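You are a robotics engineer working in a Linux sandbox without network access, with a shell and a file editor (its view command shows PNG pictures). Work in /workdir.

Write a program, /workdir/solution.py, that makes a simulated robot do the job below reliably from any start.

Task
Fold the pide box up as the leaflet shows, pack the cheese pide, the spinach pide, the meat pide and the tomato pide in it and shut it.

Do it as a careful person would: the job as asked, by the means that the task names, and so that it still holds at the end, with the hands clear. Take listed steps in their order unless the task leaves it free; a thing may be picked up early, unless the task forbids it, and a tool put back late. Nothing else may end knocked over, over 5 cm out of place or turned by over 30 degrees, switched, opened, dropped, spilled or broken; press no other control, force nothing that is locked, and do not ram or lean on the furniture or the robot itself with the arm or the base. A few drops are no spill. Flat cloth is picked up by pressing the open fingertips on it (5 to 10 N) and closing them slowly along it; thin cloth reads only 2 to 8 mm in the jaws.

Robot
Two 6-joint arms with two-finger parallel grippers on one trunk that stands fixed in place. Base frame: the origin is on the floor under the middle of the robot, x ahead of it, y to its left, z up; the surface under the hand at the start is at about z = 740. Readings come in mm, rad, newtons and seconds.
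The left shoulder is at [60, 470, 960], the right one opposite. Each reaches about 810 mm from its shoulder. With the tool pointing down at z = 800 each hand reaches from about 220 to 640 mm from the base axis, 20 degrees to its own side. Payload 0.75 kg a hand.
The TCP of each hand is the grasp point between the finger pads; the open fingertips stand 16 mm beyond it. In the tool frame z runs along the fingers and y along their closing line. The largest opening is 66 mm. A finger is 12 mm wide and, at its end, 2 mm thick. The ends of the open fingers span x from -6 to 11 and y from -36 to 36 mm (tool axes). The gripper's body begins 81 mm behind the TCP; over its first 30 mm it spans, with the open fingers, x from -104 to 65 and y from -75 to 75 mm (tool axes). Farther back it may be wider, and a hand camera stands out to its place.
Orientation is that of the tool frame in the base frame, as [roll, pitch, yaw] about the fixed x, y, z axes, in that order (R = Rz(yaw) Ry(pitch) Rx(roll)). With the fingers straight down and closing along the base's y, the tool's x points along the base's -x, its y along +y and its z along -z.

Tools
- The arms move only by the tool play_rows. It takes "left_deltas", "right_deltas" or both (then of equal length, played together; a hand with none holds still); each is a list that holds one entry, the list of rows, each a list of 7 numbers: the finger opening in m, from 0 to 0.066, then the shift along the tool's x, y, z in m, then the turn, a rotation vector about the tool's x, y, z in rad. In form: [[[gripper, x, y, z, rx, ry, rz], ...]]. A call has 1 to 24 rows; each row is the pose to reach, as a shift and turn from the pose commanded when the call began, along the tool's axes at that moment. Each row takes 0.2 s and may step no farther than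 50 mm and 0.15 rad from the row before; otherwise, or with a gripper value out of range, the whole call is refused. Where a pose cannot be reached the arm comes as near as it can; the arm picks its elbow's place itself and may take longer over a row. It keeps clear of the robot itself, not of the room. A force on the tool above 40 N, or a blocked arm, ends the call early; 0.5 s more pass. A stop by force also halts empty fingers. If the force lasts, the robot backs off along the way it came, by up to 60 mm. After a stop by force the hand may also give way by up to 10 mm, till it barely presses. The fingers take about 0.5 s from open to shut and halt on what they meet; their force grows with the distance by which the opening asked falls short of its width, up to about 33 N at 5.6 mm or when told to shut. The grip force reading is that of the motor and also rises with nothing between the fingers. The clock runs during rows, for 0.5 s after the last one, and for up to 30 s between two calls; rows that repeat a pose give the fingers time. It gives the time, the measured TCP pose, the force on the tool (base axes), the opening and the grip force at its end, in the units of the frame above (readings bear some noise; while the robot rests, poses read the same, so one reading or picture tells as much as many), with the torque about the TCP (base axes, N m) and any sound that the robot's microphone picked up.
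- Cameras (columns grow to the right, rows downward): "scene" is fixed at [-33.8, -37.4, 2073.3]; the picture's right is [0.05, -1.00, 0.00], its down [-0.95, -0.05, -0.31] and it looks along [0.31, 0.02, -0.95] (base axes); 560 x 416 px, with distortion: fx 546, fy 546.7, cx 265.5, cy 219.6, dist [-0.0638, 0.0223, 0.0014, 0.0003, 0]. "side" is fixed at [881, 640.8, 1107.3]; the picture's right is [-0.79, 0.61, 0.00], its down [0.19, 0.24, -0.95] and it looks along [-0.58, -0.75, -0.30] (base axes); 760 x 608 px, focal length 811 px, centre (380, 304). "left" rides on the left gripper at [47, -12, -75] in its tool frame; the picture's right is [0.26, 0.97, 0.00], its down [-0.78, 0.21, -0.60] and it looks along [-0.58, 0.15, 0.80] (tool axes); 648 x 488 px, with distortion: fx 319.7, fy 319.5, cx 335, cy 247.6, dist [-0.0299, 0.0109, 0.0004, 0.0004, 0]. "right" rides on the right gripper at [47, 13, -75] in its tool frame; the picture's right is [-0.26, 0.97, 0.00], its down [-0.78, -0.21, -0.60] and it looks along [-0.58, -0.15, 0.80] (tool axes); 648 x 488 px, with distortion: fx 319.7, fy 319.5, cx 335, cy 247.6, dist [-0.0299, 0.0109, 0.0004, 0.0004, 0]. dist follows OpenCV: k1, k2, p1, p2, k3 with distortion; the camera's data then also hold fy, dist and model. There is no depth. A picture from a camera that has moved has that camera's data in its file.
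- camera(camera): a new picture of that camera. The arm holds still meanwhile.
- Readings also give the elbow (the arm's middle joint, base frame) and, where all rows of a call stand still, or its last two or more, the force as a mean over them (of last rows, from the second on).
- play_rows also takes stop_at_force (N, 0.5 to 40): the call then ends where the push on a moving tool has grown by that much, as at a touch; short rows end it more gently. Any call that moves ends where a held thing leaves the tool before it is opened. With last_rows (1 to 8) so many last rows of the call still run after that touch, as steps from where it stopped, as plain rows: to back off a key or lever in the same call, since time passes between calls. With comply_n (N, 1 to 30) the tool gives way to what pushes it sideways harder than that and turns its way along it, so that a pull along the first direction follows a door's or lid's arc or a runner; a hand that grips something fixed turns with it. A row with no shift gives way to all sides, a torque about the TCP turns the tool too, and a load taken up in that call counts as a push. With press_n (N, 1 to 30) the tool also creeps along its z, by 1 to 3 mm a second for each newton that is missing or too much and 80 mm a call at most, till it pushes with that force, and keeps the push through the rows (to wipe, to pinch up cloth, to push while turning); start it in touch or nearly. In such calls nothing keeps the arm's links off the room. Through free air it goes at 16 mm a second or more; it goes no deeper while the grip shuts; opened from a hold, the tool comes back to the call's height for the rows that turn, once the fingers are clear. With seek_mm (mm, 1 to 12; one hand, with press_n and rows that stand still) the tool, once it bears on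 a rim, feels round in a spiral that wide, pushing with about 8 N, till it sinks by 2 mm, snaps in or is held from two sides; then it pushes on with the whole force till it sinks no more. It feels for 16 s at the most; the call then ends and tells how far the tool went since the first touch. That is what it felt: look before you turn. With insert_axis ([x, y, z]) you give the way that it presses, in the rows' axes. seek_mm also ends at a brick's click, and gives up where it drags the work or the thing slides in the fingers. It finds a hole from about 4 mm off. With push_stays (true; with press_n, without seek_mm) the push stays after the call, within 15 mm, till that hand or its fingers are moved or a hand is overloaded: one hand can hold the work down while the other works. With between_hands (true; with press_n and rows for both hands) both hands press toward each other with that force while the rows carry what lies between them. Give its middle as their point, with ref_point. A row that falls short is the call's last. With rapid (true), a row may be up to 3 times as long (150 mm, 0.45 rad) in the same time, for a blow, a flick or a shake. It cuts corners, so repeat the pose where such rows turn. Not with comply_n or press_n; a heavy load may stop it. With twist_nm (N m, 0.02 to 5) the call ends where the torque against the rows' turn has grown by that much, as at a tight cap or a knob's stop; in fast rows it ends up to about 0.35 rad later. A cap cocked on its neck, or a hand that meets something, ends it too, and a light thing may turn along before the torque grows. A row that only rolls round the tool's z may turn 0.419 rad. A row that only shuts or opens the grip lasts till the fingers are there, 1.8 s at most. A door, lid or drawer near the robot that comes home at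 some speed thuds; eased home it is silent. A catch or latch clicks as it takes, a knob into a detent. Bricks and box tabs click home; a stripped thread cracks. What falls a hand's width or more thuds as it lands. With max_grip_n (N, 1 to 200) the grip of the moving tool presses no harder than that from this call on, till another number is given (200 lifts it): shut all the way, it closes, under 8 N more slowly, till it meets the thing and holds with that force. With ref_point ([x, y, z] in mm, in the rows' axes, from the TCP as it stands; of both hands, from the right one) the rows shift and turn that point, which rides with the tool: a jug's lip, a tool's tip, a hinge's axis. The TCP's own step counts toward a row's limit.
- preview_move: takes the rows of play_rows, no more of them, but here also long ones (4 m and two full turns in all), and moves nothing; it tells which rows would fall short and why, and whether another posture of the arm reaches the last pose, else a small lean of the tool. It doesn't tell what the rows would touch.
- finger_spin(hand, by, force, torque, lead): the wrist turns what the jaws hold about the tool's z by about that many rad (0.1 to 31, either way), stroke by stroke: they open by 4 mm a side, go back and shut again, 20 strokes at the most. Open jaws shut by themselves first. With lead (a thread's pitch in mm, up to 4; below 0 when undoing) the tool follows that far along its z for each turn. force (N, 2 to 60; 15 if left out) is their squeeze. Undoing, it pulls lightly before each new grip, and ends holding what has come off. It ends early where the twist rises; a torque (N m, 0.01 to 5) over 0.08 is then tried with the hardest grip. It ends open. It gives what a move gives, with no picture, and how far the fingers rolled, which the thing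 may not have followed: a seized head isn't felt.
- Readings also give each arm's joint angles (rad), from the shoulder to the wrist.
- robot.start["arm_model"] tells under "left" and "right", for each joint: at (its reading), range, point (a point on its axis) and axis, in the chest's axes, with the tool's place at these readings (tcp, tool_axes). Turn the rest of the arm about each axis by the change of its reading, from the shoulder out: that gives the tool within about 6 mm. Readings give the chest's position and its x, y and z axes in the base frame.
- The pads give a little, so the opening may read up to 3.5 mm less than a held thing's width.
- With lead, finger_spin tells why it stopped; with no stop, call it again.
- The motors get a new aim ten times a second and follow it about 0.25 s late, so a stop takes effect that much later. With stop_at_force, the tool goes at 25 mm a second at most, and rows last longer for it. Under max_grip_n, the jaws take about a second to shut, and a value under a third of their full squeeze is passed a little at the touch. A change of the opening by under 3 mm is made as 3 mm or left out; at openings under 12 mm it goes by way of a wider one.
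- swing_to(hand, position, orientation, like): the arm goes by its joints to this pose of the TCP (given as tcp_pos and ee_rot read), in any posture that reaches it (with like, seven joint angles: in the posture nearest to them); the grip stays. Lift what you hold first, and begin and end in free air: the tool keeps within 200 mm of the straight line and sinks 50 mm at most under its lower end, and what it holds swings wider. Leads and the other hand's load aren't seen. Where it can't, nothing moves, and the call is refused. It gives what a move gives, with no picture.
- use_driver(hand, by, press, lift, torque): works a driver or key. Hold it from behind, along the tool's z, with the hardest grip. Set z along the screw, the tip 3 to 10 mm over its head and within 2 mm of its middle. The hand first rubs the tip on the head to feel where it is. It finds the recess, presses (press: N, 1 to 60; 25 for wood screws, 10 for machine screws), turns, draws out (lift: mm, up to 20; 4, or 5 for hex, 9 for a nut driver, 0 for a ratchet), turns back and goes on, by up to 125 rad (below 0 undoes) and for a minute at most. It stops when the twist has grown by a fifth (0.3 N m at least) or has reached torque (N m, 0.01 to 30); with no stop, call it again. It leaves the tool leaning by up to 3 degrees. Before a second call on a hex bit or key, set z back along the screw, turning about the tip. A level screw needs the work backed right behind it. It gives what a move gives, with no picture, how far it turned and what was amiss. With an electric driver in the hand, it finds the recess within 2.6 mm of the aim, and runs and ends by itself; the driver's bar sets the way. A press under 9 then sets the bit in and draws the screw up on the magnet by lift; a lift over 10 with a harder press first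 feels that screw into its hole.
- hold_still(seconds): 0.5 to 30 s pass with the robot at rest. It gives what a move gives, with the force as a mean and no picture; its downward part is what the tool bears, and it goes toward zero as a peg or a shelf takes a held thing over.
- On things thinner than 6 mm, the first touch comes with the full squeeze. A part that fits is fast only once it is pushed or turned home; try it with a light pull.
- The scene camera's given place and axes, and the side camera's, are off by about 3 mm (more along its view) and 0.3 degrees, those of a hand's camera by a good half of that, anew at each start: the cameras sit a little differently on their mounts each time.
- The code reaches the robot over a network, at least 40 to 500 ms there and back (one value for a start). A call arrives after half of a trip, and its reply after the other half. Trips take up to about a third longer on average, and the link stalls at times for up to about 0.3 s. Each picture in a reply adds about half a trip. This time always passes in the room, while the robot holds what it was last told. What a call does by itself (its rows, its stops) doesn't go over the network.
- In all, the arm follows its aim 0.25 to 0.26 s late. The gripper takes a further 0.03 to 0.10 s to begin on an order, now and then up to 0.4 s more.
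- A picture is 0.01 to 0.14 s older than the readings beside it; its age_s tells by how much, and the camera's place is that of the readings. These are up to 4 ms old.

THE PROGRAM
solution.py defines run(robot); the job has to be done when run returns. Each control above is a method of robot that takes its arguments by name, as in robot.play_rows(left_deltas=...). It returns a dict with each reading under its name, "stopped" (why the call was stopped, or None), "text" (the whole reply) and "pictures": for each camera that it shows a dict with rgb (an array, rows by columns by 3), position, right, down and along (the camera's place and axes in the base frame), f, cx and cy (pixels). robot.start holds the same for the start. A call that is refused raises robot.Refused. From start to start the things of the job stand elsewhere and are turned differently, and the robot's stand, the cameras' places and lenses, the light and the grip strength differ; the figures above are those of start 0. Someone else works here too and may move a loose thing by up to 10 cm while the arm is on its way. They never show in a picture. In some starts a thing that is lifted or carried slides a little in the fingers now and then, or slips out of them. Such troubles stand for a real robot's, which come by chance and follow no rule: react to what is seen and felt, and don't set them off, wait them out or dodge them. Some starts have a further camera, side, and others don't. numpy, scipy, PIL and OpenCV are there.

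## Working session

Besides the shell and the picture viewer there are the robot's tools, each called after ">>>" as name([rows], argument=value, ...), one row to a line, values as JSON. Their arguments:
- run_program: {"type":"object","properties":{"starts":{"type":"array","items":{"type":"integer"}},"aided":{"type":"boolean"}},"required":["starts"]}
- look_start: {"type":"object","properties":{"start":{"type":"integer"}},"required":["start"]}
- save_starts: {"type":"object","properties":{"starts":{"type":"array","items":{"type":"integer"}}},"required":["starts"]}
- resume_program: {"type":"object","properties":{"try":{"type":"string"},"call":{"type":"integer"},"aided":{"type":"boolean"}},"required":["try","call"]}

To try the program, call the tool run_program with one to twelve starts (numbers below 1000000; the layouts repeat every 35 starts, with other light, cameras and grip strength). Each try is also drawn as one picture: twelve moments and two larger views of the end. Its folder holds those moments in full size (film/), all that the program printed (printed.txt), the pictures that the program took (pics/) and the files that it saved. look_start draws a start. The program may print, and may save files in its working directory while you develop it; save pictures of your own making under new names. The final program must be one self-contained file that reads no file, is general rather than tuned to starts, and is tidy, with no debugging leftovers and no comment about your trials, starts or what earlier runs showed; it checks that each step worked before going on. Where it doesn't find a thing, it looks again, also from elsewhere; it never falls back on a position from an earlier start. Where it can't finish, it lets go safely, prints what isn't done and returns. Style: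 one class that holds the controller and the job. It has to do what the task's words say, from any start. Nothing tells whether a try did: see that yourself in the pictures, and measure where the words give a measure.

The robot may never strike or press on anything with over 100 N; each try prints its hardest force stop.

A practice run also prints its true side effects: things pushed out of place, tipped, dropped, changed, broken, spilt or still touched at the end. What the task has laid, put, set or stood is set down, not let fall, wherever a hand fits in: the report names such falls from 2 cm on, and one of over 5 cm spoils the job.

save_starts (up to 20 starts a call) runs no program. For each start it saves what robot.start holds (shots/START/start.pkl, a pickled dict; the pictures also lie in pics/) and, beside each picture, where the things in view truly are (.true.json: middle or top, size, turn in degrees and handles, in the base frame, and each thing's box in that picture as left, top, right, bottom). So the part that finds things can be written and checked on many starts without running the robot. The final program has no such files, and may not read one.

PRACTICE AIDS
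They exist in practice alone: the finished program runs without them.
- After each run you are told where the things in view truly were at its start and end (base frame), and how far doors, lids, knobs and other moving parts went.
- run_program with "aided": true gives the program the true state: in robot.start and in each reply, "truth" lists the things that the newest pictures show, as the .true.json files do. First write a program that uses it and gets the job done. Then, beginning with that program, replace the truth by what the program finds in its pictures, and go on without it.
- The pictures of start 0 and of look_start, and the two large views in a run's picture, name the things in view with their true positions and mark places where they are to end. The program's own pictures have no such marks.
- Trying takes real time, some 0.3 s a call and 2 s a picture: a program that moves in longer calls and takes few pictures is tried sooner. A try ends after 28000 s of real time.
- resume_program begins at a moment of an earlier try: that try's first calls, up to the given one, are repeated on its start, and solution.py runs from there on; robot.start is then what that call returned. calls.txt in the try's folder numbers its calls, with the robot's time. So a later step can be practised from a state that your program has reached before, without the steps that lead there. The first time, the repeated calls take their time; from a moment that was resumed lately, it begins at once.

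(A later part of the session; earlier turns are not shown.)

```bash
cd /workdir/dev2; sed -n 470,880p job.py
```

```text
        self.move(hand, [held(first, 40, 35), held(first, 40)], 20, free=True)
        self.move(hand, [held(angle, 13) for angle in steps(first - 8, 56, 8)] + [held(56)], spin=8.3, rest=1)
        self.check_pinch(hand, ear)
        self.move(hand, [held(angle) for angle in steps(56, 160, 8)], spin=8.3, rest=3)
        self.check_pinch(hand, ear)
        self.move(hand, [held(angle) for angle in steps(160, 88, 8)] + [held(88, 16, height) for height in (0, 0, 60)], spin=8.3)
        self.loosen(2, 1)
        self.lift(hand, 40, 66)
        self.confirm(hand, {ear: 86})

    def raise_lid(self):
        """Lifts the lid by its flap till the back wall stands against the ears, and lets it sink back."""
        hand, depth = 'left', 24
        self.creasing = ('back wall',)

        def behind(angle, back=0):
            tool = tilted(np.interp(angle, (37, 62), (-35, -10)))
            tip = spot('flap', {'back wall': angle, 'flap': 18}, 0, extent('flap')[2] - depth, -CARD / 2)
            return self.waypoint(tip - back * tool[:, 2], tool, 50, 1)
        if self.folds()['back wall'] > 28:
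            return
        self.fly(hand, self.waypoint((0, 300, 130), tilted(-15), 66))
        self.hold_base()
        self.prise(hand, 'flap', 0, 0, 50)
        self.mark('prised flap')  #dev
        self.scoop(hand, 'flap', 0, 0, depth, pinch=False)
        self.peek()  #dev
        self.move(hand, [behind(angle) for angle in steps(37, 98, 5)], 20)
        self.wait(10)
        self.status(hand, 1, 'lid up'); self.peek()  #dev
        self.move(hand, [behind(angle) for angle in steps(98, 36, 5)] + [behind(36, 60)], 20)
        self.expect('lid', 0, 4)
        self.lift(hand, 20, 66)
        self.confirm(hand, {'back wall': 45}, 32)
        self.look('scene')

    def lid_slope(self):
        return self.folds()['back wall'] + 0.75 * self.folds()['lid']

    def leave_lid(self, hand, angles):
        """Draws the hand away from a part of the lid and looks whether that has stayed folded."""
        self.expect('back wall', self.folds()['back wall'], 6)
        self.expect('lid', self.folds()['lid'], 3)
        self.loosen(1.5, 1)
        self.lift(hand, 30, 66)
        self.confirm(hand, angles, 22)
        self.look('scene', span=7)

    def fold_wing(self, side):
        wing = named(side, 'wing')
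        self.creasing = (wing,)
        self.hold_base()
        if self.folds()[wing] < 55:
            self.turn_wing(side, wing)
            self.mark('turned ' + wing)  #dev
        self.press_wing(side, wing)

    def turn_wing(self, side, wing):
        """Takes a wing of the open lid by its front corner and turns it in."""
        hand, lid, slope = 'left', self.folds()['lid'], self.lid_slope()

        def folds(raised, turned=0):
            flex = lid + np.clip((raised - slope) / 5, 0, 6)
            return {'back wall': raised - 0.75 * flex, 'lid': flex, wing: turned}

        def held(raised, turned, swung, opening=0, back=0):
            axes, (cos, sin) = placed(wing, folds(raised, turned))[1], cos_sin(swung)
            tool = aligned(-side * axes[:, 2], axes @ vec(side * sin, cos, 0))
            return self.waypoint(spot(wing, folds(raised, turned), 135 * side, 266) + (6 - back) * tool[:, 2], tool, opening)

        def under(raised, opening, back=0):
            tool = self.box_frame()[1].T @ held(64, 0, -10)[1]
            edge = spot(wing, folds(raised), 135 * side, 280, -CARD / 2)
            return self.waypoint(edge + (20 - back) * tool[:, 2], tool, opening, side)
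        self.fly(hand, under(slope - 5, 66, 75))
        self.look(hand)
        slope = self.lid_slope()
        self.move(hand, [under(slope - 5, 66)], 20, free=True)
        self.move(hand, [under(raised, np.interp(raised, (slope, 64), (50, 16))) for raised in steps(slope - 5, 64, 5)]
                  + [held(64, 0, -10)] * 2, 20, rest=2, max_grip_n=16)
        self.check_pinch(hand, wing)
        self.move(hand, [held(64 - turned / 15, turned, np.interp(turned, (0, 136), (-10, 50))) for turned in steps(0, 136, 8)],
                  spin=8.3)
        self.move(hand, [held(55, 144, 52)], rest=3, max_grip_n=200)
        self.check_pinch(hand, wing)
        self.move(hand, [held(np.interp(turned, (76, 144), (slope + 4, 55)), turned, 52) for turned in steps(144, 76, 8)]
                  + [held(slope + 4, 76, 52, 18, back) for back in (0, 0, 60)], 25, 8.3)
        self.leave_lid(hand, {wing: 73})

    def press_wing(self, side, wing):
        """Squeezes a wing against the lid, since it springs back a long way and has to clear the side wall."""
        hand, rest = 'left', self.folds()[wing]

        def astride(turned, opening=None, back=0, reach=None):
            folds, reach = {**self.folds(), wing: turned}, reach or np.interp(turned, (80, 130), (29, 34))
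            upper, lower = (spot(panel, folds, side * (107 + k * reach), 262, -CARD / 2) for panel, k in ((wing, 1), ('lid', -1)))
            tool = aligned(lower - upper, placed('lid', folds)[1][:, 1])
            return self.waypoint((upper + lower) / 2 - tool @ vec(7 * side, 0, back), tool,
                                 np.linalg.norm(upper - lower) - 2 if opening is None else opening)
        self.fly(hand, astride(rest, 66, 95, 20))
        self.look(hand)
        self.move(hand, [astride(rest, 66, 0, 20), astride(rest, 66)], 20, free=True)
        self.move(hand, [astride(turned) for turned in steps(rest - 8, 160, 8)] + [astride(170, 0)], rest=4)
        self.check_pinch(hand, wing)
        self.move(hand, [astride(turned, 0.8 * (175 - turned)) for turned in steps(170, 90, 10)]
                  + [astride(90, 66, back, 20) for back in (0, 90)], 25)
        self.loosen(0, 2.5)
        self.leave_lid(hand, {wing: 95})

    def fold_flap(self):
        """Pinches the flap of the open lid and creases it."""
        hand, lid, slope = 'left', self.folds()['lid'], self.lid_slope()
        self.creasing = ('flap',)

        def held(raised, turned, opening=0, back=0):
            folds, tool = {'back wall': raised - 0.75 * lid, 'lid': lid, 'flap': turned}, tilted(raised + lid / 4 + turned - 90)
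            return self.waypoint(spot('flap', folds, 0, extent('flap')[2] - 19) - back * tool[:, 2], tool, opening)
        self.hold_base()
        self.expect('flap', self.folds()['flap'], 12)
        self.fly(hand, held(slope, 18, 66, 75))
        self.look(hand, span=22)
        slope = self.lid_slope()
        self.move(hand, [held(slope, 18, 66)], 20, free=True)
        self.move(hand, [held(slope, 18)], rest=1)
        self.check_pinch(hand, 'flap')
        self.move(hand, [held(slope + t * (28 - slope), 18 + 92 * t) for t in steps(0, 1, 0.08)], rest=2)
        self.check_pinch(hand, 'flap')
        self.move(hand, [held(28 + t * (slope - 28), 110 - 55 * t) for t in steps(0, 1, 0.15)]
                  + [held(slope, 55, 30, back) for back in (0, 0, 50)])
        self.leave_lid(hand, {'flap': 58})
        self.lift('right', 90, 66)
        self.holding = None
        self.look('right')

    def shut_lid(self):
        self.creasing = ('back wall', 'lid')
        self.clear_view()
        if not self.stands(SHUT):
            self.tuck_in()
        self.press_shut()
        self.park(*HANDS)
        self.loosen(4, 2)
        for crease in ('flap', 'near wing', 'far wing'):
            self.expect(crease, 90, 2)
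        self.judge(self.picture('scene'), (SHUT, SPRUNG_OPEN, {'back wall': 70, 'lid': 65}), 7)
        self.require(self.stands(SHUT), 'it has sprung open')

    def tuck_in(self):
        """Pushes the lid over from behind and leads its flap down behind the front wall along the other hand's fingers."""
        lid = self.folds()['lid']
        slope = self.folds()['back wall'] + lid

        def folds(angle, flap=0):
            wall = min(89, angle - lid - np.clip((angle - slope) / 5, 0, 9))
            return {'back wall': wall, 'lid': angle - wall, 'flap': flap}

        def behind(angle, back=0):
            reach = np.interp(angle, (66, 88, 98, 112, 135), (147, 110, 70, 52, 48))
            tip = spot('lid', folds(angle), 0, extent('lid')[0] + reach, -CARD / 2)
            tool = tilted(np.interp(angle, (88, 112, 150), (-60, -48, -30)))
            push = placed('lid', folds(angle))[1][:, 2] * np.interp(angle, (slope, slope + 50, 158, 168), (0, 200, 200, 750)) / reach
            return self.waypoint(tip - back * tool[:, 2], tool, np.interp(angle, (150, 158, 162), (66, 59, 62)), -1,
                                 push - vec(0, np.interp(angle, (90, 110), (0, 2)), 0))

        def guiding(y, z, tilt, push=0):
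            return self.waypoint((0, y, z), tilted(tilt), 0, push=(0, push, 0))

        def tucking(flap):
            _, y, z = spot('flap', folds(158, flap), 0, extent('flap')[2], -CARD / 2)
            return guiding(y - 2, z - 14, np.interp(flap, (55, 105), (12, 27)), np.interp(flap, (50, 70), (0, 4)))
        self.fly('right', guiding(-110, 100, 55))
        self.check_place()
        self.move('right', [guiding(-82, 64, 55)], 20, free=True)
        self.move('right', [self.waypoint((0, -82, 52), tilted(55), 0, push=-14 * UP)], 4)
        self.status('right', 0, 'on wall')  #dev
        position, *others = behind(slope - 8, 45)
        self.fly('left', (position + 70 * UP, *others))
        self.move('left', [behind(slope - 8, 45), behind(slope - 8)], 25, free=True)
        for first, last in ((slope - 8, 142), (142, 158)):
            self.move('left', [behind(angle) for angle in steps(first, last, 4)], 15, rest=1)
            self.status('left', -1, 'lid down'); self.peek()  #dev
            self.require(self.pose('left')[0][2] - self.goal('left')[0][2] < 6.5, 'a wing has caught on a wall')
        for crease, angle in SPRUNG_OPEN.items():
            self.expect(crease, angle, 8)
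        self.mark('lid down')  #dev
        self.move('right', [guiding(*place) for place in ((-82, 54, 55), (-95, 59, 55), (-125, 62, 50), (-118, 80, 12))], 20, free=True)
        self.move('right', [tucking(flap) for flap in steps(40, 105, 6)], 8, rest=1)
        self.status('right', 0, 'flap pushed'); self.peek()  #dev
        angles = steps(158, 171, 1.3)
        self.play({'left': self.line('left', [behind(angle) for angle in angles]),
                   'right': self.line('right', [guiding(-72, np.interp(angle, (158, 163), (57, 49)),
                                                        np.interp(angle, (158, 171), (27, 35)), 3) for angle in angles])}, rest=2)
        self.status('right', 0, 'flap in'); self.status('left', -1, 'flap in'); self.peek()  #dev
        entered = self.fingertip('left', -1)[2] < 63.5
        self.move('left', [(*self.pose('left'), self.asked['left'], self.load['left'] / 3)])
        self.move('right', [guiding(*place) for place in ((-82, 57, 38), (-95, 61, 38), (-125, 64, 38), (-125, 100, 25))], 8)
        self.require(entered, 'the flap has not gone in')
        self.status('left', -1, 'guide out'); self.peek()  #dev

    def press_shut(self):
        """Presses the lid down till it is flush with the front wall, on which the other finger comes to bear."""
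        def spanning(height, force=0):
            return self.waypoint((0, -81, height), tilted(8), 20, -1, -force * UP)
        self.move('right', [spanning(100)], 20, free=True)
        self.move('right', [spanning(78), spanning(56, 4), spanning(52, 28)], 5)
        self.lift('left', 60, 66)
        self.wait(8)
        self.status('right', -1, 'pressed'); self.peek()  #dev
        self.require(self.fingertip('right', -1)[2] < 58, 'it does not go down')
        self.lift('right', 70, 66)

    # The pides. Their places are x, y and the turn of their length away from y.

    def clear_view(self):
        """Parks the hands, and brings the tray back if it has been moved far."""
        self.park(*HANDS)
        self.was_moved()
        if apart(REAR_WORK_PLACE, self.state[BOX]) > 35:
            self.bring(REAR_WORK_PLACE, 0)
            self.park(*HANDS)

    def in_tray(self, place):
        """A pide's place in the box's frame."""
        origin, axes = self.box_frame()
        return vec(*((vec(*place[:2], TABLE) - origin) @ axes)[:2], (place[2] - self.state[BOX][2] + 90) % 180 - 90)

    def lies_in_tray(self, place):
        return (np.abs(self.in_tray(place) - (0, 4, 0)) < (92, 23, 20)).all()

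    def sight_pide(self, picture, kind, middle, half, floor):
        likeness, place = self.spot_pide(picture, kind, middle, half, floor)
        self.log_pide(picture, kind, likeness, place, floor)  #dev
        return place if likeness > 0.28 else None

    def floor_at(self, picture, place):
        """The height of what a pide lies on: the tray, the bare table or the board."""
        if (np.abs(self.in_tray(place)[:2]) < (112, 87)).all():
            return TABLE + CARD
        flanks = np.array([(x, y, 0) for x in (-29, 29) for y in range(-30, 31, 5)]) @ about('z', place[2]).T
        bare = sample(self.cardness(picture), project(picture, self.view(picture), vec(*place[:2], BOARD) + flanks)) < -0.5
        self.note('   bare', bare.mean())  #dev
        return TABLE if bare.mean() > 0.75 else BOARD

    def find_pide(self, kind):
        """A pide's place and the height of what it lies on."""
        for picture in self.viewpoints():
            place = self.sight_pide(picture, kind, (500, 0), (280, 500), BOARD)
            if place is not None:
                floor = self.floor_at(picture, place)
                return self.spot_pide(picture, kind, place, (20, 20), floor)[1], floor
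        raise RuntimeError('it is not in sight')

    def grip_for(self, place, floor, hands=HANDS):
        """The squarest grip on a pide that one of these hands can reach."""
        axes, cramped = about('z', place[2]), np.interp(self.in_tray(place)[0], (185, 215), (-10, 0))

        def grip(hand, effort):
            tilt, skew, incline = (np.interp(effort, (0, 1, 2.4), angles)
                                   for angles in ((20, 35, 36), (0, 0, 34), (cramped, cramped, 22)))
            k = SIGN[hand]
            return Grip(hand, about('z', -k * skew) @ about('y', -incline) @ tilted(k * tilt, 0, 90 * k),
                        vec(0, k * tilt / 12, 1.5 + 5 * cos_sin(tilt)[1] + GRIPPED / 2 * abs(cos_sin(incline)[1])), tilt, skew)

        def elbow(grip):
            position = vec(*place[:2], floor) + axes @ (grip.tip - grip.tool @ TIP)
            return inverse(grip.hand, position, axes @ grip.tool)[2] - max(0, self.error(grip.hand)[2])
        grips = [max((grip(hand, effort) for hand in hands), key=elbow) for effort in np.linspace(0, 2.4, 49)]
        best = next((grip for grip in grips if elbow(grip) > np.interp(grip.tilt, (29, 35), (0.9, 0.72))), max(grips, key=elbow))
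        self.note('   grip', best.hand, best.tilt, best.skew, elbow(best) * 100)  #dev
        return best

    def sight_closely(self, hand, kind, place, floor):
        """A pide's place, bettered by a hand's camera, whose flat view tells less along its length than across it."""
        seen = self.sight_pide(self.picture(hand), kind, place, (28, 28), floor)
        self.require(seen is not None and np.linalg.norm((seen - place)[:2]) < 22, 'it is not where it was seen')
        along = about('z', seen[2])[:2, 1]
        return seen + vec(*(0.75 * along * ((place - seen)[:2] @ along)), 0)

    def grasp(self, kind, place, floor):
        """Takes a pide gently across its middle. Gives the grip and the waypoints over its place."""
        grip = self.grip_for(place, floor)
        hand, sunk = grip.hand, -1.5

        def over(height, opening, back=0, aside=0, turned=0):
            axes, height = about('z', place[2] + turned), height - sunk + abs(grip.tool[2, 1]) * max(0, opening - GRIPPED) / 2
            return (vec(*place[:2], floor + height) + axes @ (grip.tip - grip.tool @ (TIP + vec(-aside, 0, back))),
                    axes @ grip.tool, opening, NO_LOAD)
        self.fly(hand, over(30, 66, 110, 20))
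        for back, aside in ((70, 18), (25, 6), (8, 0)):
            place = self.sight_closely(hand, kind, place, floor)
            if aside:
                grip = self.grip_for(place, floor, [hand])
            self.move(hand, [over(0, 66, back, aside)], 15 + back / 3, free=True)
        for _ in range(3):
            self.move(hand, [over(0, 55)], 5)
            high = self.pose(hand)[0][2] - over(sunk, 55)[0][2]
            self.note('      high', high)  #dev
            if high < 1.2:
                break
            sunk += high
        self.status(hand, 0, 'at pide')  #dev
        self.move(hand, [over(0, 0)], rest=10, max_grip_n=5)
        self.status(hand, 0, 'has pide'); self.note(self.reply[hand + '_grasp_force'])  #dev
        self.require(self.opening(hand) > 15, 'it is not in the jaws')
        self.way_back, sunk = (hand, over), 0
        return grip, over

    def swivel(self, kind, place, floor):
        """Slides a far pide round till it points at the shoulder, so that it can be gripped squarely."""
        grip, over = self.grasp(kind, place, floor)
        x, y = SHOULDER[grip.hand][:2] - place[:2]
        turned = 0.85 * np.degrees(np.arctan(-x / y)) - place[2] + SIGN[grip.hand] * grip.skew
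        self.way_back = None

        def nearer(opening, back=0):
            position, *others = over(1, opening, back, 0, turned)
            return position - vec(8, 22 * SIGN[grip.hand], 0), *others
        self.move(grip.hand, [nearer(0)], spin=4)
        self.status(grip.hand, 0, 'swivelled'); self.note('   turned', turned)  #dev
        self.move(grip.hand, [nearer(55, back) for back in (0, 0, 0, 35)] + [nearer(66, 115)], 15, max_grip_n=200)
        self.park(grip.hand)

    def pick(self, kind, place, floor):
        if self.grip_for(place, floor).skew > 9:
            self.swivel(kind, place, floor)
            place = self.find_pide(kind)[0]
        grip, over = self.grasp(kind, place, floor)
        self.carry(grip.hand, [over(15, 0), over(66, 0)], 12)
        self.status(grip.hand, 0, 'lifted'); self.peek(grip.hand); self.note(self.seen.get(kind + ' pide'))  #dev
        return grip

    def carry(self, hand, waypoints, pace):
        if not self.move(hand, waypoints, pace, carrying=True) or self.opening(hand) < 15:
            self.way_back = None
            raise RuntimeError('it has slipped out of the jaws')

    def set_down(self, hand, over):
        """Lowers the pide in a hand onto a place, given as the waypoints over it, and lets go."""
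        self.carry(hand, [over(66, 0), over(27, 0)], 12)
        self.move(hand, [over(1, 0)], 5)
        self.status(hand, 0, 'set down'); self.pides()  #dev
        opening, self.way_back = self.opening(hand) + 9, None
        self.move(hand, [over(1, opening, back) for back in (0, 0, 0, 35)] + [over(1, 66, 115)], 15, max_grip_n=200)

    def put(self, grip, x):
        """Carries the pide in a hand round the lid and sets it down in the tray."""
        hand, dip = grip.hand, grip.tilt - 20
        tool, clear = about('x', -SIGN[hand] * dip) @ grip.tool, 66 + 62 * cos_sin(dip)[1]

        def over(height, opening, back=0, x=x, y=4):
            return self.waypoint(vec(x, y, CARD + height) + grip.tip - back * tool[:, 2], tool, opening)
        start = self.fingertip(hand)
        if start[0] > 112 or start[1] > 45:
            self.carry(hand, [over(clear, 0, 0, max(start[0] - 40, 175), start[1]), over(clear, 0, 0, 150, min(start[1], 45))], 25)
        self.carry(hand, [over(clear, 0)], 25)
        if self.was_moved():
            self.carry(hand, [over(clear + 15, 0)], 25)
            self.look(hand)
        self.set_down(hand, over)

    def nudge(self, place, x):
        """Slides a pide sideways along the tray's floor with two fingertips."""
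        start, way = self.in_tray(place), np.sign(x - self.in_tray(place)[0])
        lead = way * (26 if way > 0 else 24)

        def beside(x, height, opening=50):
            return self.waypoint((x - lead, start[1], height), DOWN, opening)
        clear = start[0] - way * (7 + 28 * abs(cos_sin(start[2])[1]))
        self.fly('right', beside(clear, 90))
        self.check_place()
        self.move('right', [beside(clear, CARD + 5)], 15, free=True)
        self.move('right', [beside(x, CARD + 5)], 6)
        self.status('right', 0, 'nudged')  #dev
        self.move('right', [beside(x - way * 5, CARD + 6), beside(x - way * 5, 110, 66)], 20, free=True)
        self.loosen(3, 1)

    def place_in_tray(self, hand, kind):
        picture = self.picture(hand)
        self.absorb(picture)
        place = self.sight_pide(picture, kind, self.state[BOX], (100, 60), TABLE + CARD)
        self.require(place is not None and self.lies_in_tray(place), 'it does not lie in the tray')
        return place

    def pack(self, kind):
        drop, slot = SLOTS[kind]
        self.clear_view()
        place, floor = self.find_pide(kind)
        if not self.lies_in_tray(place):
            grip = self.pick(kind, place, floor)
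            self.put(grip, drop)
            place = self.place_in_tray(grip.hand, kind)
        if slot != drop and abs(self.in_tray(place)[0] - slot) > 8:
            self.park('left')
            self.nudge(place, slot)
            self.require(abs(self.in_tray(self.place_in_tray('right', kind))[0] - slot) < 10, 'it has not slid to its place')

    def count_pides(self):
        self.clear_view()
        missing = list(FILLINGS)
        for picture in self.viewpoints():
            missing = [kind for kind in missing
                       if self.sight_pide(picture, kind, self.state[BOX], (100, 40), TABLE + CARD) is None]
            if not missing:
                return
        raise RuntimeError('not there: ' + ', '.join(missing))
```

```bash
cd /workdir/dev2; cat arms.py; cat dev.py; cat dry.py; cat o.sh p.sh res.sh
```

```text
from geo import *


class Arms:
    def start_arms(self):
        self.command = {hand: self.read_pose(hand) for hand in HANDS}
        self.aim = {hand: self.joints(hand) for hand in HANDS}
        self.asked = {hand: self.opening(hand) for hand in HANDS}
        self.load, self.trend, self.rubbing = ({hand: np.zeros(6) for hand in HANDS} for _ in range(3))
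        self.clicked = False
        self.trim = {hand: np.zeros(12) for hand in HANDS}
        self.trim_doubt = {hand: np.diag((vec(6, 6, 6, 10, 10, 5, 1, 5, 4, 2, 2, 1, 1, 3, 2, 1, 1, 1) / 1000) ** 2)
                           for hand in HANDS}

    def read_pose(self, hand):
        return vec(*self.reply[hand + '_tcp_pos']), Rotation.from_euler('xyz', self.reply[hand + '_ee_rot']).as_matrix()

    def joints(self, hand):
        q = np.array(self.reply[hand + '_joint angles'])[[0, 1, 3, 4, 5, 6]] * JOINT_SIGN[hand]
        return (q + nudged(hand, q, *self.read_pose(hand))) / 2

    def opening(self, hand):
        return self.reply[hand + '_finger_gap']

    def pose(self, hand):
        return forward(hand, self.joints(hand) + self.error(hand))

    def goal(self, hand):
        return forward(hand, self.aim[hand] + self.error(hand))

    def force(self, hand):
        """The force on the fingers in the box's frame, with the joints' friction taken out."""
        slope = jacobian(hand, self.joints(hand))
        torques = slope.T @ np.r_[self.reply[hand + '_wrist_force'], self.reply[hand + '_torque']] + FRICTION * self.rubbing[hand]
        weight = 1 / (0.4 * FRICTION + 0.1)
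        return np.linalg.lstsq(slope[:3].T * weight[:, None], torques * weight, rcond=None)[0] @ self.box_frame()[1]

    def fingertip(self, hand, finger=0):
        """Where a fingertip, or the middle between the two, is in the box's frame."""
        (position, tool), (origin, axes) = self.pose(hand), self.box_frame()
        return (position + tool @ (TIP + vec(0, finger * self.opening(hand) / 2, 0)) - origin) @ axes

    def waypoint(self, tip, tool, opening, finger=0, push=(0, 0, 0)):
        """The pose, opening and load that put a fingertip, or the middle between the two, at a point of the box's frame."""
        origin, axes = self.box_frame()
        tool, force = axes @ tool, axes @ vec(*push)
        arm = tool @ (TIP + vec(0, finger * opening / 2, 0))
        return origin + axes @ vec(*tip) - arm, tool, opening, np.r_[force, np.cross(arm, force) / 1000]

    def line(self, hand, waypoints, pace=35, spin=7):
        """A path of straight pieces, with at most pace mm and spin degrees to a row."""
        path, last = [], (*self.goal(hand), self.asked[hand], self.load[hand])
        for waypoint in waypoints:
            shift, swing = waypoint[0] - last[0], rotvec(last[1].T @ waypoint[1])
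            size = max(np.linalg.norm(shift) / pace, np.degrees(np.linalg.norm(swing)) / spin,
                       np.linalg.norm(waypoint[3] - last[3]) / 6, 0.5)
            for t in steps(0, 1, 1 / size):
                q = inverse(hand, last[0] + t * shift, last[1] @ turn(t * swing)) - self.error(hand)
                path.append((q, last[2] + t * (waypoint[2] - last[2]), last[3] + t * (waypoint[3] - last[3])))
            last = waypoint
        return path

    def arc(self, hand, waypoint):
        """A path through free air that is straight in the joints."""
        first, last = self.aim[hand], inverse(hand, *waypoint[:2]) - self.error(hand)
        size = max(np.linalg.norm(waypoint[0] - self.goal(hand)[0]) / 40, np.abs(last - first).max() / 0.125, 0.5)
        return [(first + t * (last - first), waypoint[2], NO_LOAD) for t in steps(0, 1, 1 / size)]

    def commands(self, hand, path):
        """The poses to command for a path, allowing for sag, friction and load."""
        poses, self.trend[hand] = [], np.zeros(6)
        for q, opening, load in path:
            give = jacobian(hand, q).T @ load / STIFFNESS
            step = np.clip((q - self.aim[hand]) / 0.0015, -1, 1)
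            if step.any() or not self.trend[hand].any():
                self.trend[hand] = step + (1 - np.abs(step)) * np.clip(give / 0.008, -1, 1)
            self.aim[hand], self.asked[hand], self.load[hand] = q, opening, load
            sag, band = slack(hand, q)
            q = q + give - sag - self.trim[hand][:6] + (band + self.trim[hand][6:]) * self.trend[hand]
            self.check(hand, q, opening)  #dev
            q[2] = max(q[2], STRAIGHTEST)
            poses.append((*forward(hand, q), opening))
        return poses

    def play(self, paths, free=False, rest=0, carrying=False, **options):
        """Plays the hands' paths together; free ones touch nothing. False if what was being carried is lost.

        The robot also stops when card passes out from between the jaws; the paths then go on."""
        length = max(map(len, paths.values())) + rest
        poses = {hand: self.commands(hand, path + path[-1:] * (length - len(path))) for hand, path in paths.items()}
        before = {hand: self.joints(hand) for hand in paths}
        rows, restarts = [{hand: poses[hand][i] for hand in paths} for i in range(length)], 0
        while rows:
            rows = self.within_limits(rows)
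            count = -(-len(rows) // -(-len(rows) // 24))
            stopped = self.send(rows[:count], options)
            if stopped and 'left the tool' in stopped and not carrying and restarts < 5:
                count, restarts = int(re.search(r'\d+|$', stopped)[0] or count) - 1, restarts + 1
            elif stopped:
                for hand in paths:
                    self.aim[hand], self.load[hand] = self.joints(hand), NO_LOAD
                self.require(carrying and 'left the tool' in stopped, stopped)
                return False
            rows = rows[count:]
        for hand in paths:
            moved = np.abs(self.joints(hand) - before[hand])
            kept = self.rubbing[hand] * (self.rubbing[hand] * self.trend[hand] > 0)
            self.rubbing[hand] = np.where(moved > 0.002, self.trend[hand], kept)
            self.log_move(hand, moved, free)  #dev
            if free:
                self.learn(hand, moved)
        return True

    def within_limits(self, targets):
        """Rows that lead through these poses in steps that the robot accepts."""
        rows, last = [], self.command
        for target in targets:
            moves = {hand: (pose[0] - last[hand][0], rotvec(last[hand][1].T @ pose[1])) for hand, pose in target.items()}
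            size = max(max(np.linalg.norm(shift) / 49, np.linalg.norm(swing) / 0.147, 0.5) for shift, swing in moves.values())
            rows += [{hand: (last[hand][0] + t * shift, last[hand][1] @ turn(t * swing), target[hand][2])
                      for hand, (shift, swing) in moves.items()} for t in steps(0, 1, 1 / size)]
            last = target
        return rows

    def send(self, rows, options):
        """One call of play_rows. Gives the reason if it ended early."""
        deltas = {}
        for hand in rows[0]:
            position, tool = self.command[hand]
            deltas[hand + '_deltas'] = [[[float(np.clip(row[hand][2], 0, 66)) / 1000, *(row[hand][0] - position) @ tool / 1000,
                                          *rotvec(tool.T @ row[hand][1])] for row in rows]]
            self.command[hand] = rows[-1][hand][:2]
            spread = np.eye(18)
            spread[:3, 3:6] = np.cross(np.eye(3), self.command[hand][0] - position).T / 1000
            self.trim_doubt[hand] = spread @ self.trim_doubt[hand] @ spread.T
        self.hear(self.robot.play_rows(**deltas, **options))
        stopped = self.reply['stopped']
        if stopped or 'out of reach' in self.reply['text']:
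            for hand in HANDS if stopped else rows[0]:
                self.command[hand] = self.read_pose(hand)
                self.trim_doubt[hand][:6, :6] += LOST_COMMAND / 25
            for hand in set(HANDS) - set(rows[0]):
                if stopped and self.load[hand].any():
                    self.play({hand: [(self.aim[hand], self.asked[hand], self.load[hand])]})
        return stopped

    def hear(self, reply):
        self.reply = reply
        self.clicked = self.clicked or 'click' in reply['text']
        self.log_call()  #dev

    def learn(self, hand, moved):
        """Corrects the record of the commanded pose, and the sag and friction, from where a free move ended."""
        q, doubt = self.joints(hand), self.trim_doubt[hand]
        miss = q - self.aim[hand]
        doubt[6:12, 6:12] += np.diag(vec(0.5, 2, 2, 0.5, 1, 0.5) / 1000) ** 2 * min(1, moved[:3].max() / 0.3)
        slope = np.c_[np.linalg.pinv(jacobian(hand, q), 0.01), np.eye(6), -np.diag(self.trend[hand])]
        sliding = (moved > 0.004) & (np.abs(self.trend[hand]) > 0.99)
        noise = np.diag(np.where(sliding, vec(1.5, 1.5, 2, 3, 2.5, 3), vec(4, 15, 10, 5, 6, 5)) / 1000) ** 2
        idle = vec(0, 0, 0, 1, 0, -np.cos(q[4])) * 0.004 / (np.sin(q[4]) ** 2 + 0.02)
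        noise += np.outer(idle, idle)
        if miss @ np.linalg.solve(slope @ doubt @ slope.T + noise, miss) > 30:
            doubt[:6, :6] += LOST_COMMAND
            self.note('   lost command', hand, miss * 1000)  #dev
        gain = doubt @ slope.T @ np.linalg.inv(slope @ doubt @ slope.T + noise)
        change, (position, tool) = gain @ miss, self.command[hand]
        self.trim_doubt[hand] = doubt - gain @ slope @ doubt
        self.command[hand] = position + change[:3] * 1000, turn(change[3:6]) @ tool
        self.trim[hand] = self.trim[hand] + change[6:]

    def move(self, hand, waypoints, pace=35, spin=7, **options):
        return self.play({hand: self.line(hand, waypoints, pace, spin)}, **options)

    def wait(self, seconds):
        self.hear(self.robot.hold_still(seconds=seconds))

    def wait_until(self, condition, seconds):
        for _ in range(seconds // 3):
            if not condition():
                self.wait(3)

    def fly(self, hand, waypoint):
        return self.play({hand: self.arc(hand, waypoint)}, free=True)

    def settle(self, hand, waypoint):
        """Goes to a waypoint through free air, and once more if the hand is not quite there."""
        self.move(hand, [waypoint], 15, free=True)
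        for _ in range(2):
            self.note('      settle', hand, self.pose(hand)[0] - waypoint[0])  #dev
            if np.linalg.norm(self.pose(hand)[0] - waypoint[0]) < 1.3:
                break
            self.aim[hand] = self.joints(hand)
            self.move(hand, [waypoint], free=True)

    def withdrawal(self, hand, height, opening=None):
        """A path that takes the load off a hand and then raises it."""
        position, tool = self.goal(hand)
        if self.load[hand].any():
            position = self.pose(hand)[0]
        rises = [(rise, self.asked[hand]) for rise in (0, min(12, height), min(24, height))]
        return self.line(hand, [(position + rise * UP, tool, opening, NO_LOAD)
                                for rise, opening in rises + [(height, self.asked[hand] if opening is None else opening)]])

    def lift(self, hand, height, opening=None):
        self.play({hand: self.withdrawal(hand, height, opening)}, free=height > 30)
"""Development harness: logging, marks, dry runs."""
import glob, pickle, copy, time, os, traceback
from geo import *
from arms import Arms
from eyes import Eyes
from job import Job
np.set_printoptions(precision=1,suppress=True,linewidth=220)
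TRUE={n:'pide box '+n.replace('near','left').replace('far','right').replace('wing','lid wing').replace('flap','lid flap') for n in CREASES}
SHORT={n:''.join(w[0] for w in n.split()) for n in CREASES}|{'front wall':'FW','wall top':'WT','inner wall':'IW','back wall':'BW','lid':'LID','flap':'FLAP'}
def true_box(seen):
    folds={n:seen[t]['now'] for n,t in TRUE.items() if t in seen}
    P=[(spot(n,folds,*(PANELS[n][3].min(0)+PANELS[n][3].max(0))/2)[:2],seen[t]['centre'][:2]) for n,t in TRUE.items() if t in seen and (PANELS[n][0]=='base' or PANELS[n][0] in folds) and 'wing' not in n and 'inner' not in n]
    if 'pide box' in seen: P.append(((0,0),seen['pide box']['centre'][:2]))
    if len(P)<4: return (vec(*seen['pide box']['centre'][:2],seen['pide box']['yaw']) if 'pide box' in seen else None),folds
    A,B=(np.array(x,float) for x in zip(*P)); H=(A-A.mean(0)).T@(B-B.mean(0)); y=np.degrees(np.arctan2(H[0,1]-H[1,0],H[0,0]+H[1,1]))
    return vec(*(B.mean(0)-about('z',y)[:2,:2]@A.mean(0)),y),folds
class Dev(Job,Arms,Eyes):
    KEEP=('robot','out','marks','pics','debug','moves','way_back')
    def __init__(s,robot,resume=None):
        s.out=open('out.txt','w',buffering=1); s.marks={}; s.pics=[]; s.moves=[]; s.n=0; s.seen={}; s.flags={}; s.robot=robot
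        if resume:
            found=[m for f in glob.glob(f'/workdir/runs/{resume[0]}*/marks.pkl') for k,m in pickle.load(open(f,'rb')).items() if k.startswith(resume[1])]
            s.__dict__.update(min(found,key=lambda m:sum(np.abs(vec(*m['reply'][h+'_tcp_pos'])-robot.start[h+'_tcp_pos']).sum() for h in HANDS)+abs(m['reply']['time_s']-robot.start['time_s'])/100))
            s.way_back=None; s.__dict__.setdefault('holding',None); s.__dict__.setdefault('creasing',())
        else: Job.__init__(s,robot)
    def note(s,*a): print(f'[{s.n} {s.reply["time_s"]:.0f}s]',*a,file=s.out)
    def log_call(s):
        s.n+=1; r=s.reply
        extra=[l for l in r['text'].split('\n') if not l.split(':')[0] in r and 'allow a turn' not in l and 'stops so far' not in l]
        extra+=[f'{k}: {v}' for k,v in r.items() if 'sound' in k or 'heard' in k or 'click' in str(v)[:80]]
        if extra or r['stopped']: s.note('   !!',r['stopped'],extra)
    def log_picture(s,camera,reply):
        s.n+=1; s.seen={t['name']:t for t in (reply.get('truth') or [])}
        s.pics.append(dict(camera=camera,n=s.n,picture=reply['pictures'][camera],seen=s.seen,vars=s.snapshot()))
    def log_move(s,h,moved,free):
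        s.moves.append(dict(n=s.n,hand=h,aim=s.aim[h].copy(),q=s.joints(h),trend=s.trend[h].copy(),trim=s.trim[h].copy(),moved=moved,free=free,load=s.load[h].copy(),cmd=inverse(h,*s.command[h]),wrench=np.r_[s.reply[h+'_wrist_force'],s.reply[h+'_torque']]))
    SKIP=()
    def brief(s,f): return ' '.join(f'{SHORT[n]}{a:.0f}' for n,a in f.items() if abs(a)>1.5 and SHORT[n] not in s.SKIP)
    def truth(s):
        box,folds=true_box(s.seen); return box,s.brief(folds)
    def log_fit(s,p,state,doubt,found,missed,good):
        box,folds=s.truth(); c=p['camera']; d=''
        if c in HANDS:
            def rel(st): P,R=forward(c,p['joints']+s.error(c,st)); o,B=s.box_frame(st); return B.T@(P+R@TIP-o)
            d=f'tip {rel(state)} moved {rel(state)-rel(s.state)}'
        s.note('  see',c,'ok' if good else 'BAD',f'{found.sum()}/{missed.sum()}',d,'box',state[BOX],'' if box is None else f'err {state[BOX]-box}',s.brief(s.folds(state)),'| true',folds)
        px,f,m,_=s.debug; im=p['rgb'].copy()
        for u,ff,mm in zip(px,f,m): cv2.circle(im,tuple(np.rint(u).astype(int)),2,(0,0,255) if ff else (255,0,0) if mm else (255,255,0),-1)
        cv2.imwrite(f'fit_{s.n:03d}_{c}.jpg',im[:,:,::-1])
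    def peek(s,camera='scene'):
        s.log_picture(camera,s.robot.camera(camera=camera)); b=s.seen.get('pide box'); s.note('  peek',camera,*s.truth(),b and b['tilt'] or '')
    def probe(s,camera):
        keep=copy.deepcopy((s.state,s.doubt,s.seen_from)); s.loosen(3,1); s.look(camera); s.state,s.doubt,s.seen_from=keep
    def log_pide(s,p,kind,likeness,place,floor):
        t=s.seen.get(kind+' pide'); e=''
        if t: e=place-vec(*t['centre'][:2],t['yaw']-90); e[2]=(e[2]+90)%180-90
        s.note('  pide',kind,p['camera'],f'{likeness:.2f} floor {floor:.0f}',place,'in box',s.in_tray(place),'err',e,t and (t['foot_top_z'],t['tilt']))
    def pides(s,camera='scene'):
        s.log_picture(camera,s.robot.camera(camera=camera)); b,_=true_box(s.seen)
        for k in FILLINGS:
            t=s.seen.get(k+' pide')
            if t and b is not None and abs(t['centre'][0]-b[0])<130: s.note('   true',k,(vec(*t['centre'])-(*b[:2],TABLE))@about('z',b[2]),'yaw',round((t['yaw']-b[2])%180-90),'tilt',t['tilt'],'box',b)
    def status(s,h,f=0,tag=''):
        (p,R),(g,G),B=s.pose(h),s.goal(h),s.box_frame()[1]
        s.note(tag,h,'tip',s.fingertip(h,f),'err',(p-g)@B,'rot',np.degrees(rotvec(R@G.T))@B,'F',s.force(h),'gap',s.opening(h))
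    def check(s,h,q,g):
        a=s.aim[h]; bad=[]
        if min(q[2],a[2])<.72: bad.append(f'reach {q[2]:.2f}')
        if abs(a[3])>2.8 or abs(a[5])>2.9 or not .25<a[4]<2.1 or a[1]>1.2: bad.append(f'joints {np.round(a,2).tolist()}')
        P,R=s.goal(h)
        G=np.array([[x*(1-t)+X*t,y*(g/2+2+20*t),16-62*t] for t in np.linspace(0,1,8) for x,X in ((-1,-27),(10,21)) for y in (-1,1)]+[[x,y,z] for x in (-104,-55) for y in (-22,22) for z in (-98,-135)]+[[x,y,z] for x in (45,65) for y in (-24,24) for z in (-76,-95)]+[[x,y,z] for x in (-30,14) for y in (-max(52,42+g/2),max(52,42+g/2)) for z in (-70,-105)]+[[5,y*(g/2+40),-45] for y in (-1,1)])@R.T+P
        d=np.hypot(np.clip(G[:,0]-178,0,None),np.clip(G[:,2]-838,0,None)).min()
        if d<10: bad.append(f'stand {d:.0f}')
        if G[32:,2].min()<752: bad.append(f'table {G[32:,2].min()-740:.0f}')
        def balls(k):
            P,R=s.goal(k); return [(P+R@c,r) for c,r in gripper_balls(s.asked[k])]+[(P-R[:,2]*z,r) for z,r in ((115,38),(150,45),(200,52))]
        d=min(np.linalg.norm(c-C)-r-R for c,r in balls('left') for C,R in balls('right'))
        if d<15: bad.append(f'hands {d:.0f}')
        for b in bad:
            k=(s.n,h,b.split()[0])
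            if k not in s.flags: s.flags[k]=b; s.note('   CHECK',h,b,'line',[f.lineno for f in traceback.extract_stack() if f.filename.endswith('job.py')])
    def snapshot(s): return copy.deepcopy({k:v for k,v in s.__dict__.items() if k not in s.KEEP and k!='reply'}|{'reply':{k:v for k,v in s.reply.items() if k!='pictures'}})
    def mark(s,name='end'): s.marks[name]=s.snapshot(); s.note('MARK',name,s.n)
    def dump(s):
        s.mark(); pickle.dump(s.moves,open('moves.pkl','wb')); pickle.dump(s.pics,open('pics.pkl','wb')); pickle.dump(s.marks,open('marks.pkl','wb'))
    def go(s,first,last=None):
        plan=s.plan(); names=[p[0] for p in plan]; i=[first in n for n in names].index(True); k=[last in n for n in names].index(True)+1 if last else None
        s.plan=lambda:plan[i:k]; s.KEEP+=('plan',); s.work()
"""Runs solution.py against an ideal robot, to catch unreachable poses and typos."""
import sys,runpy,os,pickle
sys.path[:0]=['/workdir/dev2','/workdir/dev']; import dev,util; from geo import *
os.makedirs('/tmp/dry',exist_ok=True); os.chdir('/tmp/dry'); D=dev.Dev
S=int(sys.argv[1]) if len(sys.argv)>1 else 25
def send(s,rows,options):
    for h in rows[0]:
        s.command[h]=rows[-1][h][:2]; q=s.aim[h]; P,R=forward(h,q); j=q*JOINT_SIGN[h]
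        s.reply.update({h+'_joint angles':[j[0],j[1],0,*j[2:]],h+'_tcp_pos':P,h+'_ee_rot':Rotation.from_matrix(R).as_euler('xyz'),h+'_finger_gap':max(s.asked[h],36 if s.nowname.startswith('pack') else 8)})
    D.last=s; s.n+=1; s.reply['time_s']+=.9+.2*len(rows)
def find(s): c,y=util.boxpose(util.truth(S)); s.state[BOX]=[*c,y]; return True
D.send=send; D.find_blank=find; D.picture=lambda s,c:{'camera':c}; D.absorb=lambda s,*a,**k:True; D.sight_fingers=D.probe=D.peek=D.status=D.learn=D.was_moved=lambda *a,**k:None
def judge(s,p,g,span):
    for c,a in g[0].items(): s.expect(c,a)
D.judge=judge; ins=D.insist
def insist(s,name,*a): s.nowname=name; return ins(s,name,*a)
D.insist=insist
def look(s,c,reach=0,span=10):
    for n,i in FOLD.items():
        if s.doubt[i,i]==144 and s.state[i]<15: s.expect(n,17)
    return True
D.look=look
def sight(s,p,kind,middle,half,floor):
    t=util.truth(S)[kind+' pide']
    if floor==TABLE+CARD:
        k=s.__dict__.setdefault('cnt',{}); k[kind]=k.get(kind,-1)+1; o,B=s.box_frame(); return vec(*(o+B[:,0]*SLOTS[kind][min(k[kind],1)])[:2],s.state[BOX][2])
    return vec(*t['centre'][:2],t['yaw']%180-90)
D.sight_pide=sight; D.spot_pide=lambda s,*a:(1,sight(s,*a)); D.floor_at=lambda *a:BOARD; D.pides=lambda *a:None
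D.dump=lambda s:print('time',s.reply['time_s'],'calls',s.n)
class Rb:
    class Refused(Exception): pass
    def hold_still(s,seconds): D.last.reply['text']='click'; D.last.reply['time_s']+=seconds; return D.last.reply
    start=pickle.load(open(f'/workdir/shots/{S}/start.pkl','rb'))
try: runpy.run_path('/workdir/solution.py')['run'](Rb())
finally: os.system('grep -E "CHECK|SETB|grip" out.txt')
#!/bin/bash
# o.sh START [pattern] [width]: the last run's log
d=$(ls -d /workdir/runs/*_start$1 | tail -1); echo $d; grep -E "${2:-.}" $d/out.txt | sed "s/  */ /g; s/\[ /[/g; s/'//g; s/; the commanded pose is now the measured one//; s/np.int64//g" | sed -E 's/FW(89|90) WT[0-9]+ IW[0-9]+ //g; s/ (ns|fs|nfe|ffe)(89|90|91)//g' | cut -c1-${3:-190}
#!/bin/bash
for d in /workdir/runs/$1*; do echo $d; grep -E "  pide .*floor 752|'name'|high|TOUCH|has pide|SETB|bare|turned" $d/out.txt | sed -E "s/  +/ /g; s/\[ /[/g" | sed -E "s/.*pide ([a-z]{3})[a-z]* (s)[a-z]* ([0-9.]+) floor.*err (\[[^]]*\]).*/#\1 \4/; s/.*pide ([a-z]{3})[a-z]* (l|r)[a-z]* ([0-9.]+) floor.*err (\[[^]]*\]).*/\2\4/; s/.*'yaw': ([-0-9.]*).*'tilt': ([0-9]*).*/T\2/; s/.*high (-?[0-9]*\.[0-9]).*/h\1/; s/.*TOUCH [a-z]*/TOUCH/; s/.*has pide.*gap/gap/; s/.*(bare|turned|CHECK) (-?[0-9]*\.?[0-9]?[0-9]?)[0-9]*/\1\2/" | tr '\n' ' ' | tr '#' '\n' | sed 's/\. /,/g; s/\.\]/]/g'; echo; done | grep . | cut -c1-190
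#!/bin/bash
# res.sh TRY MARK FIRST [LAST]
cat > /workdir/solution.py <<EOT
import sys; sys.path.insert(0,'/workdir/dev2')
from dev import *
def run(robot):
    a=Dev(robot,resume=('$1','$2'))
    try: a.go('$3','$4')
    finally: a.dump()
EOT
grep "MARK $2" /workdir/runs/$1*/out.txt
```

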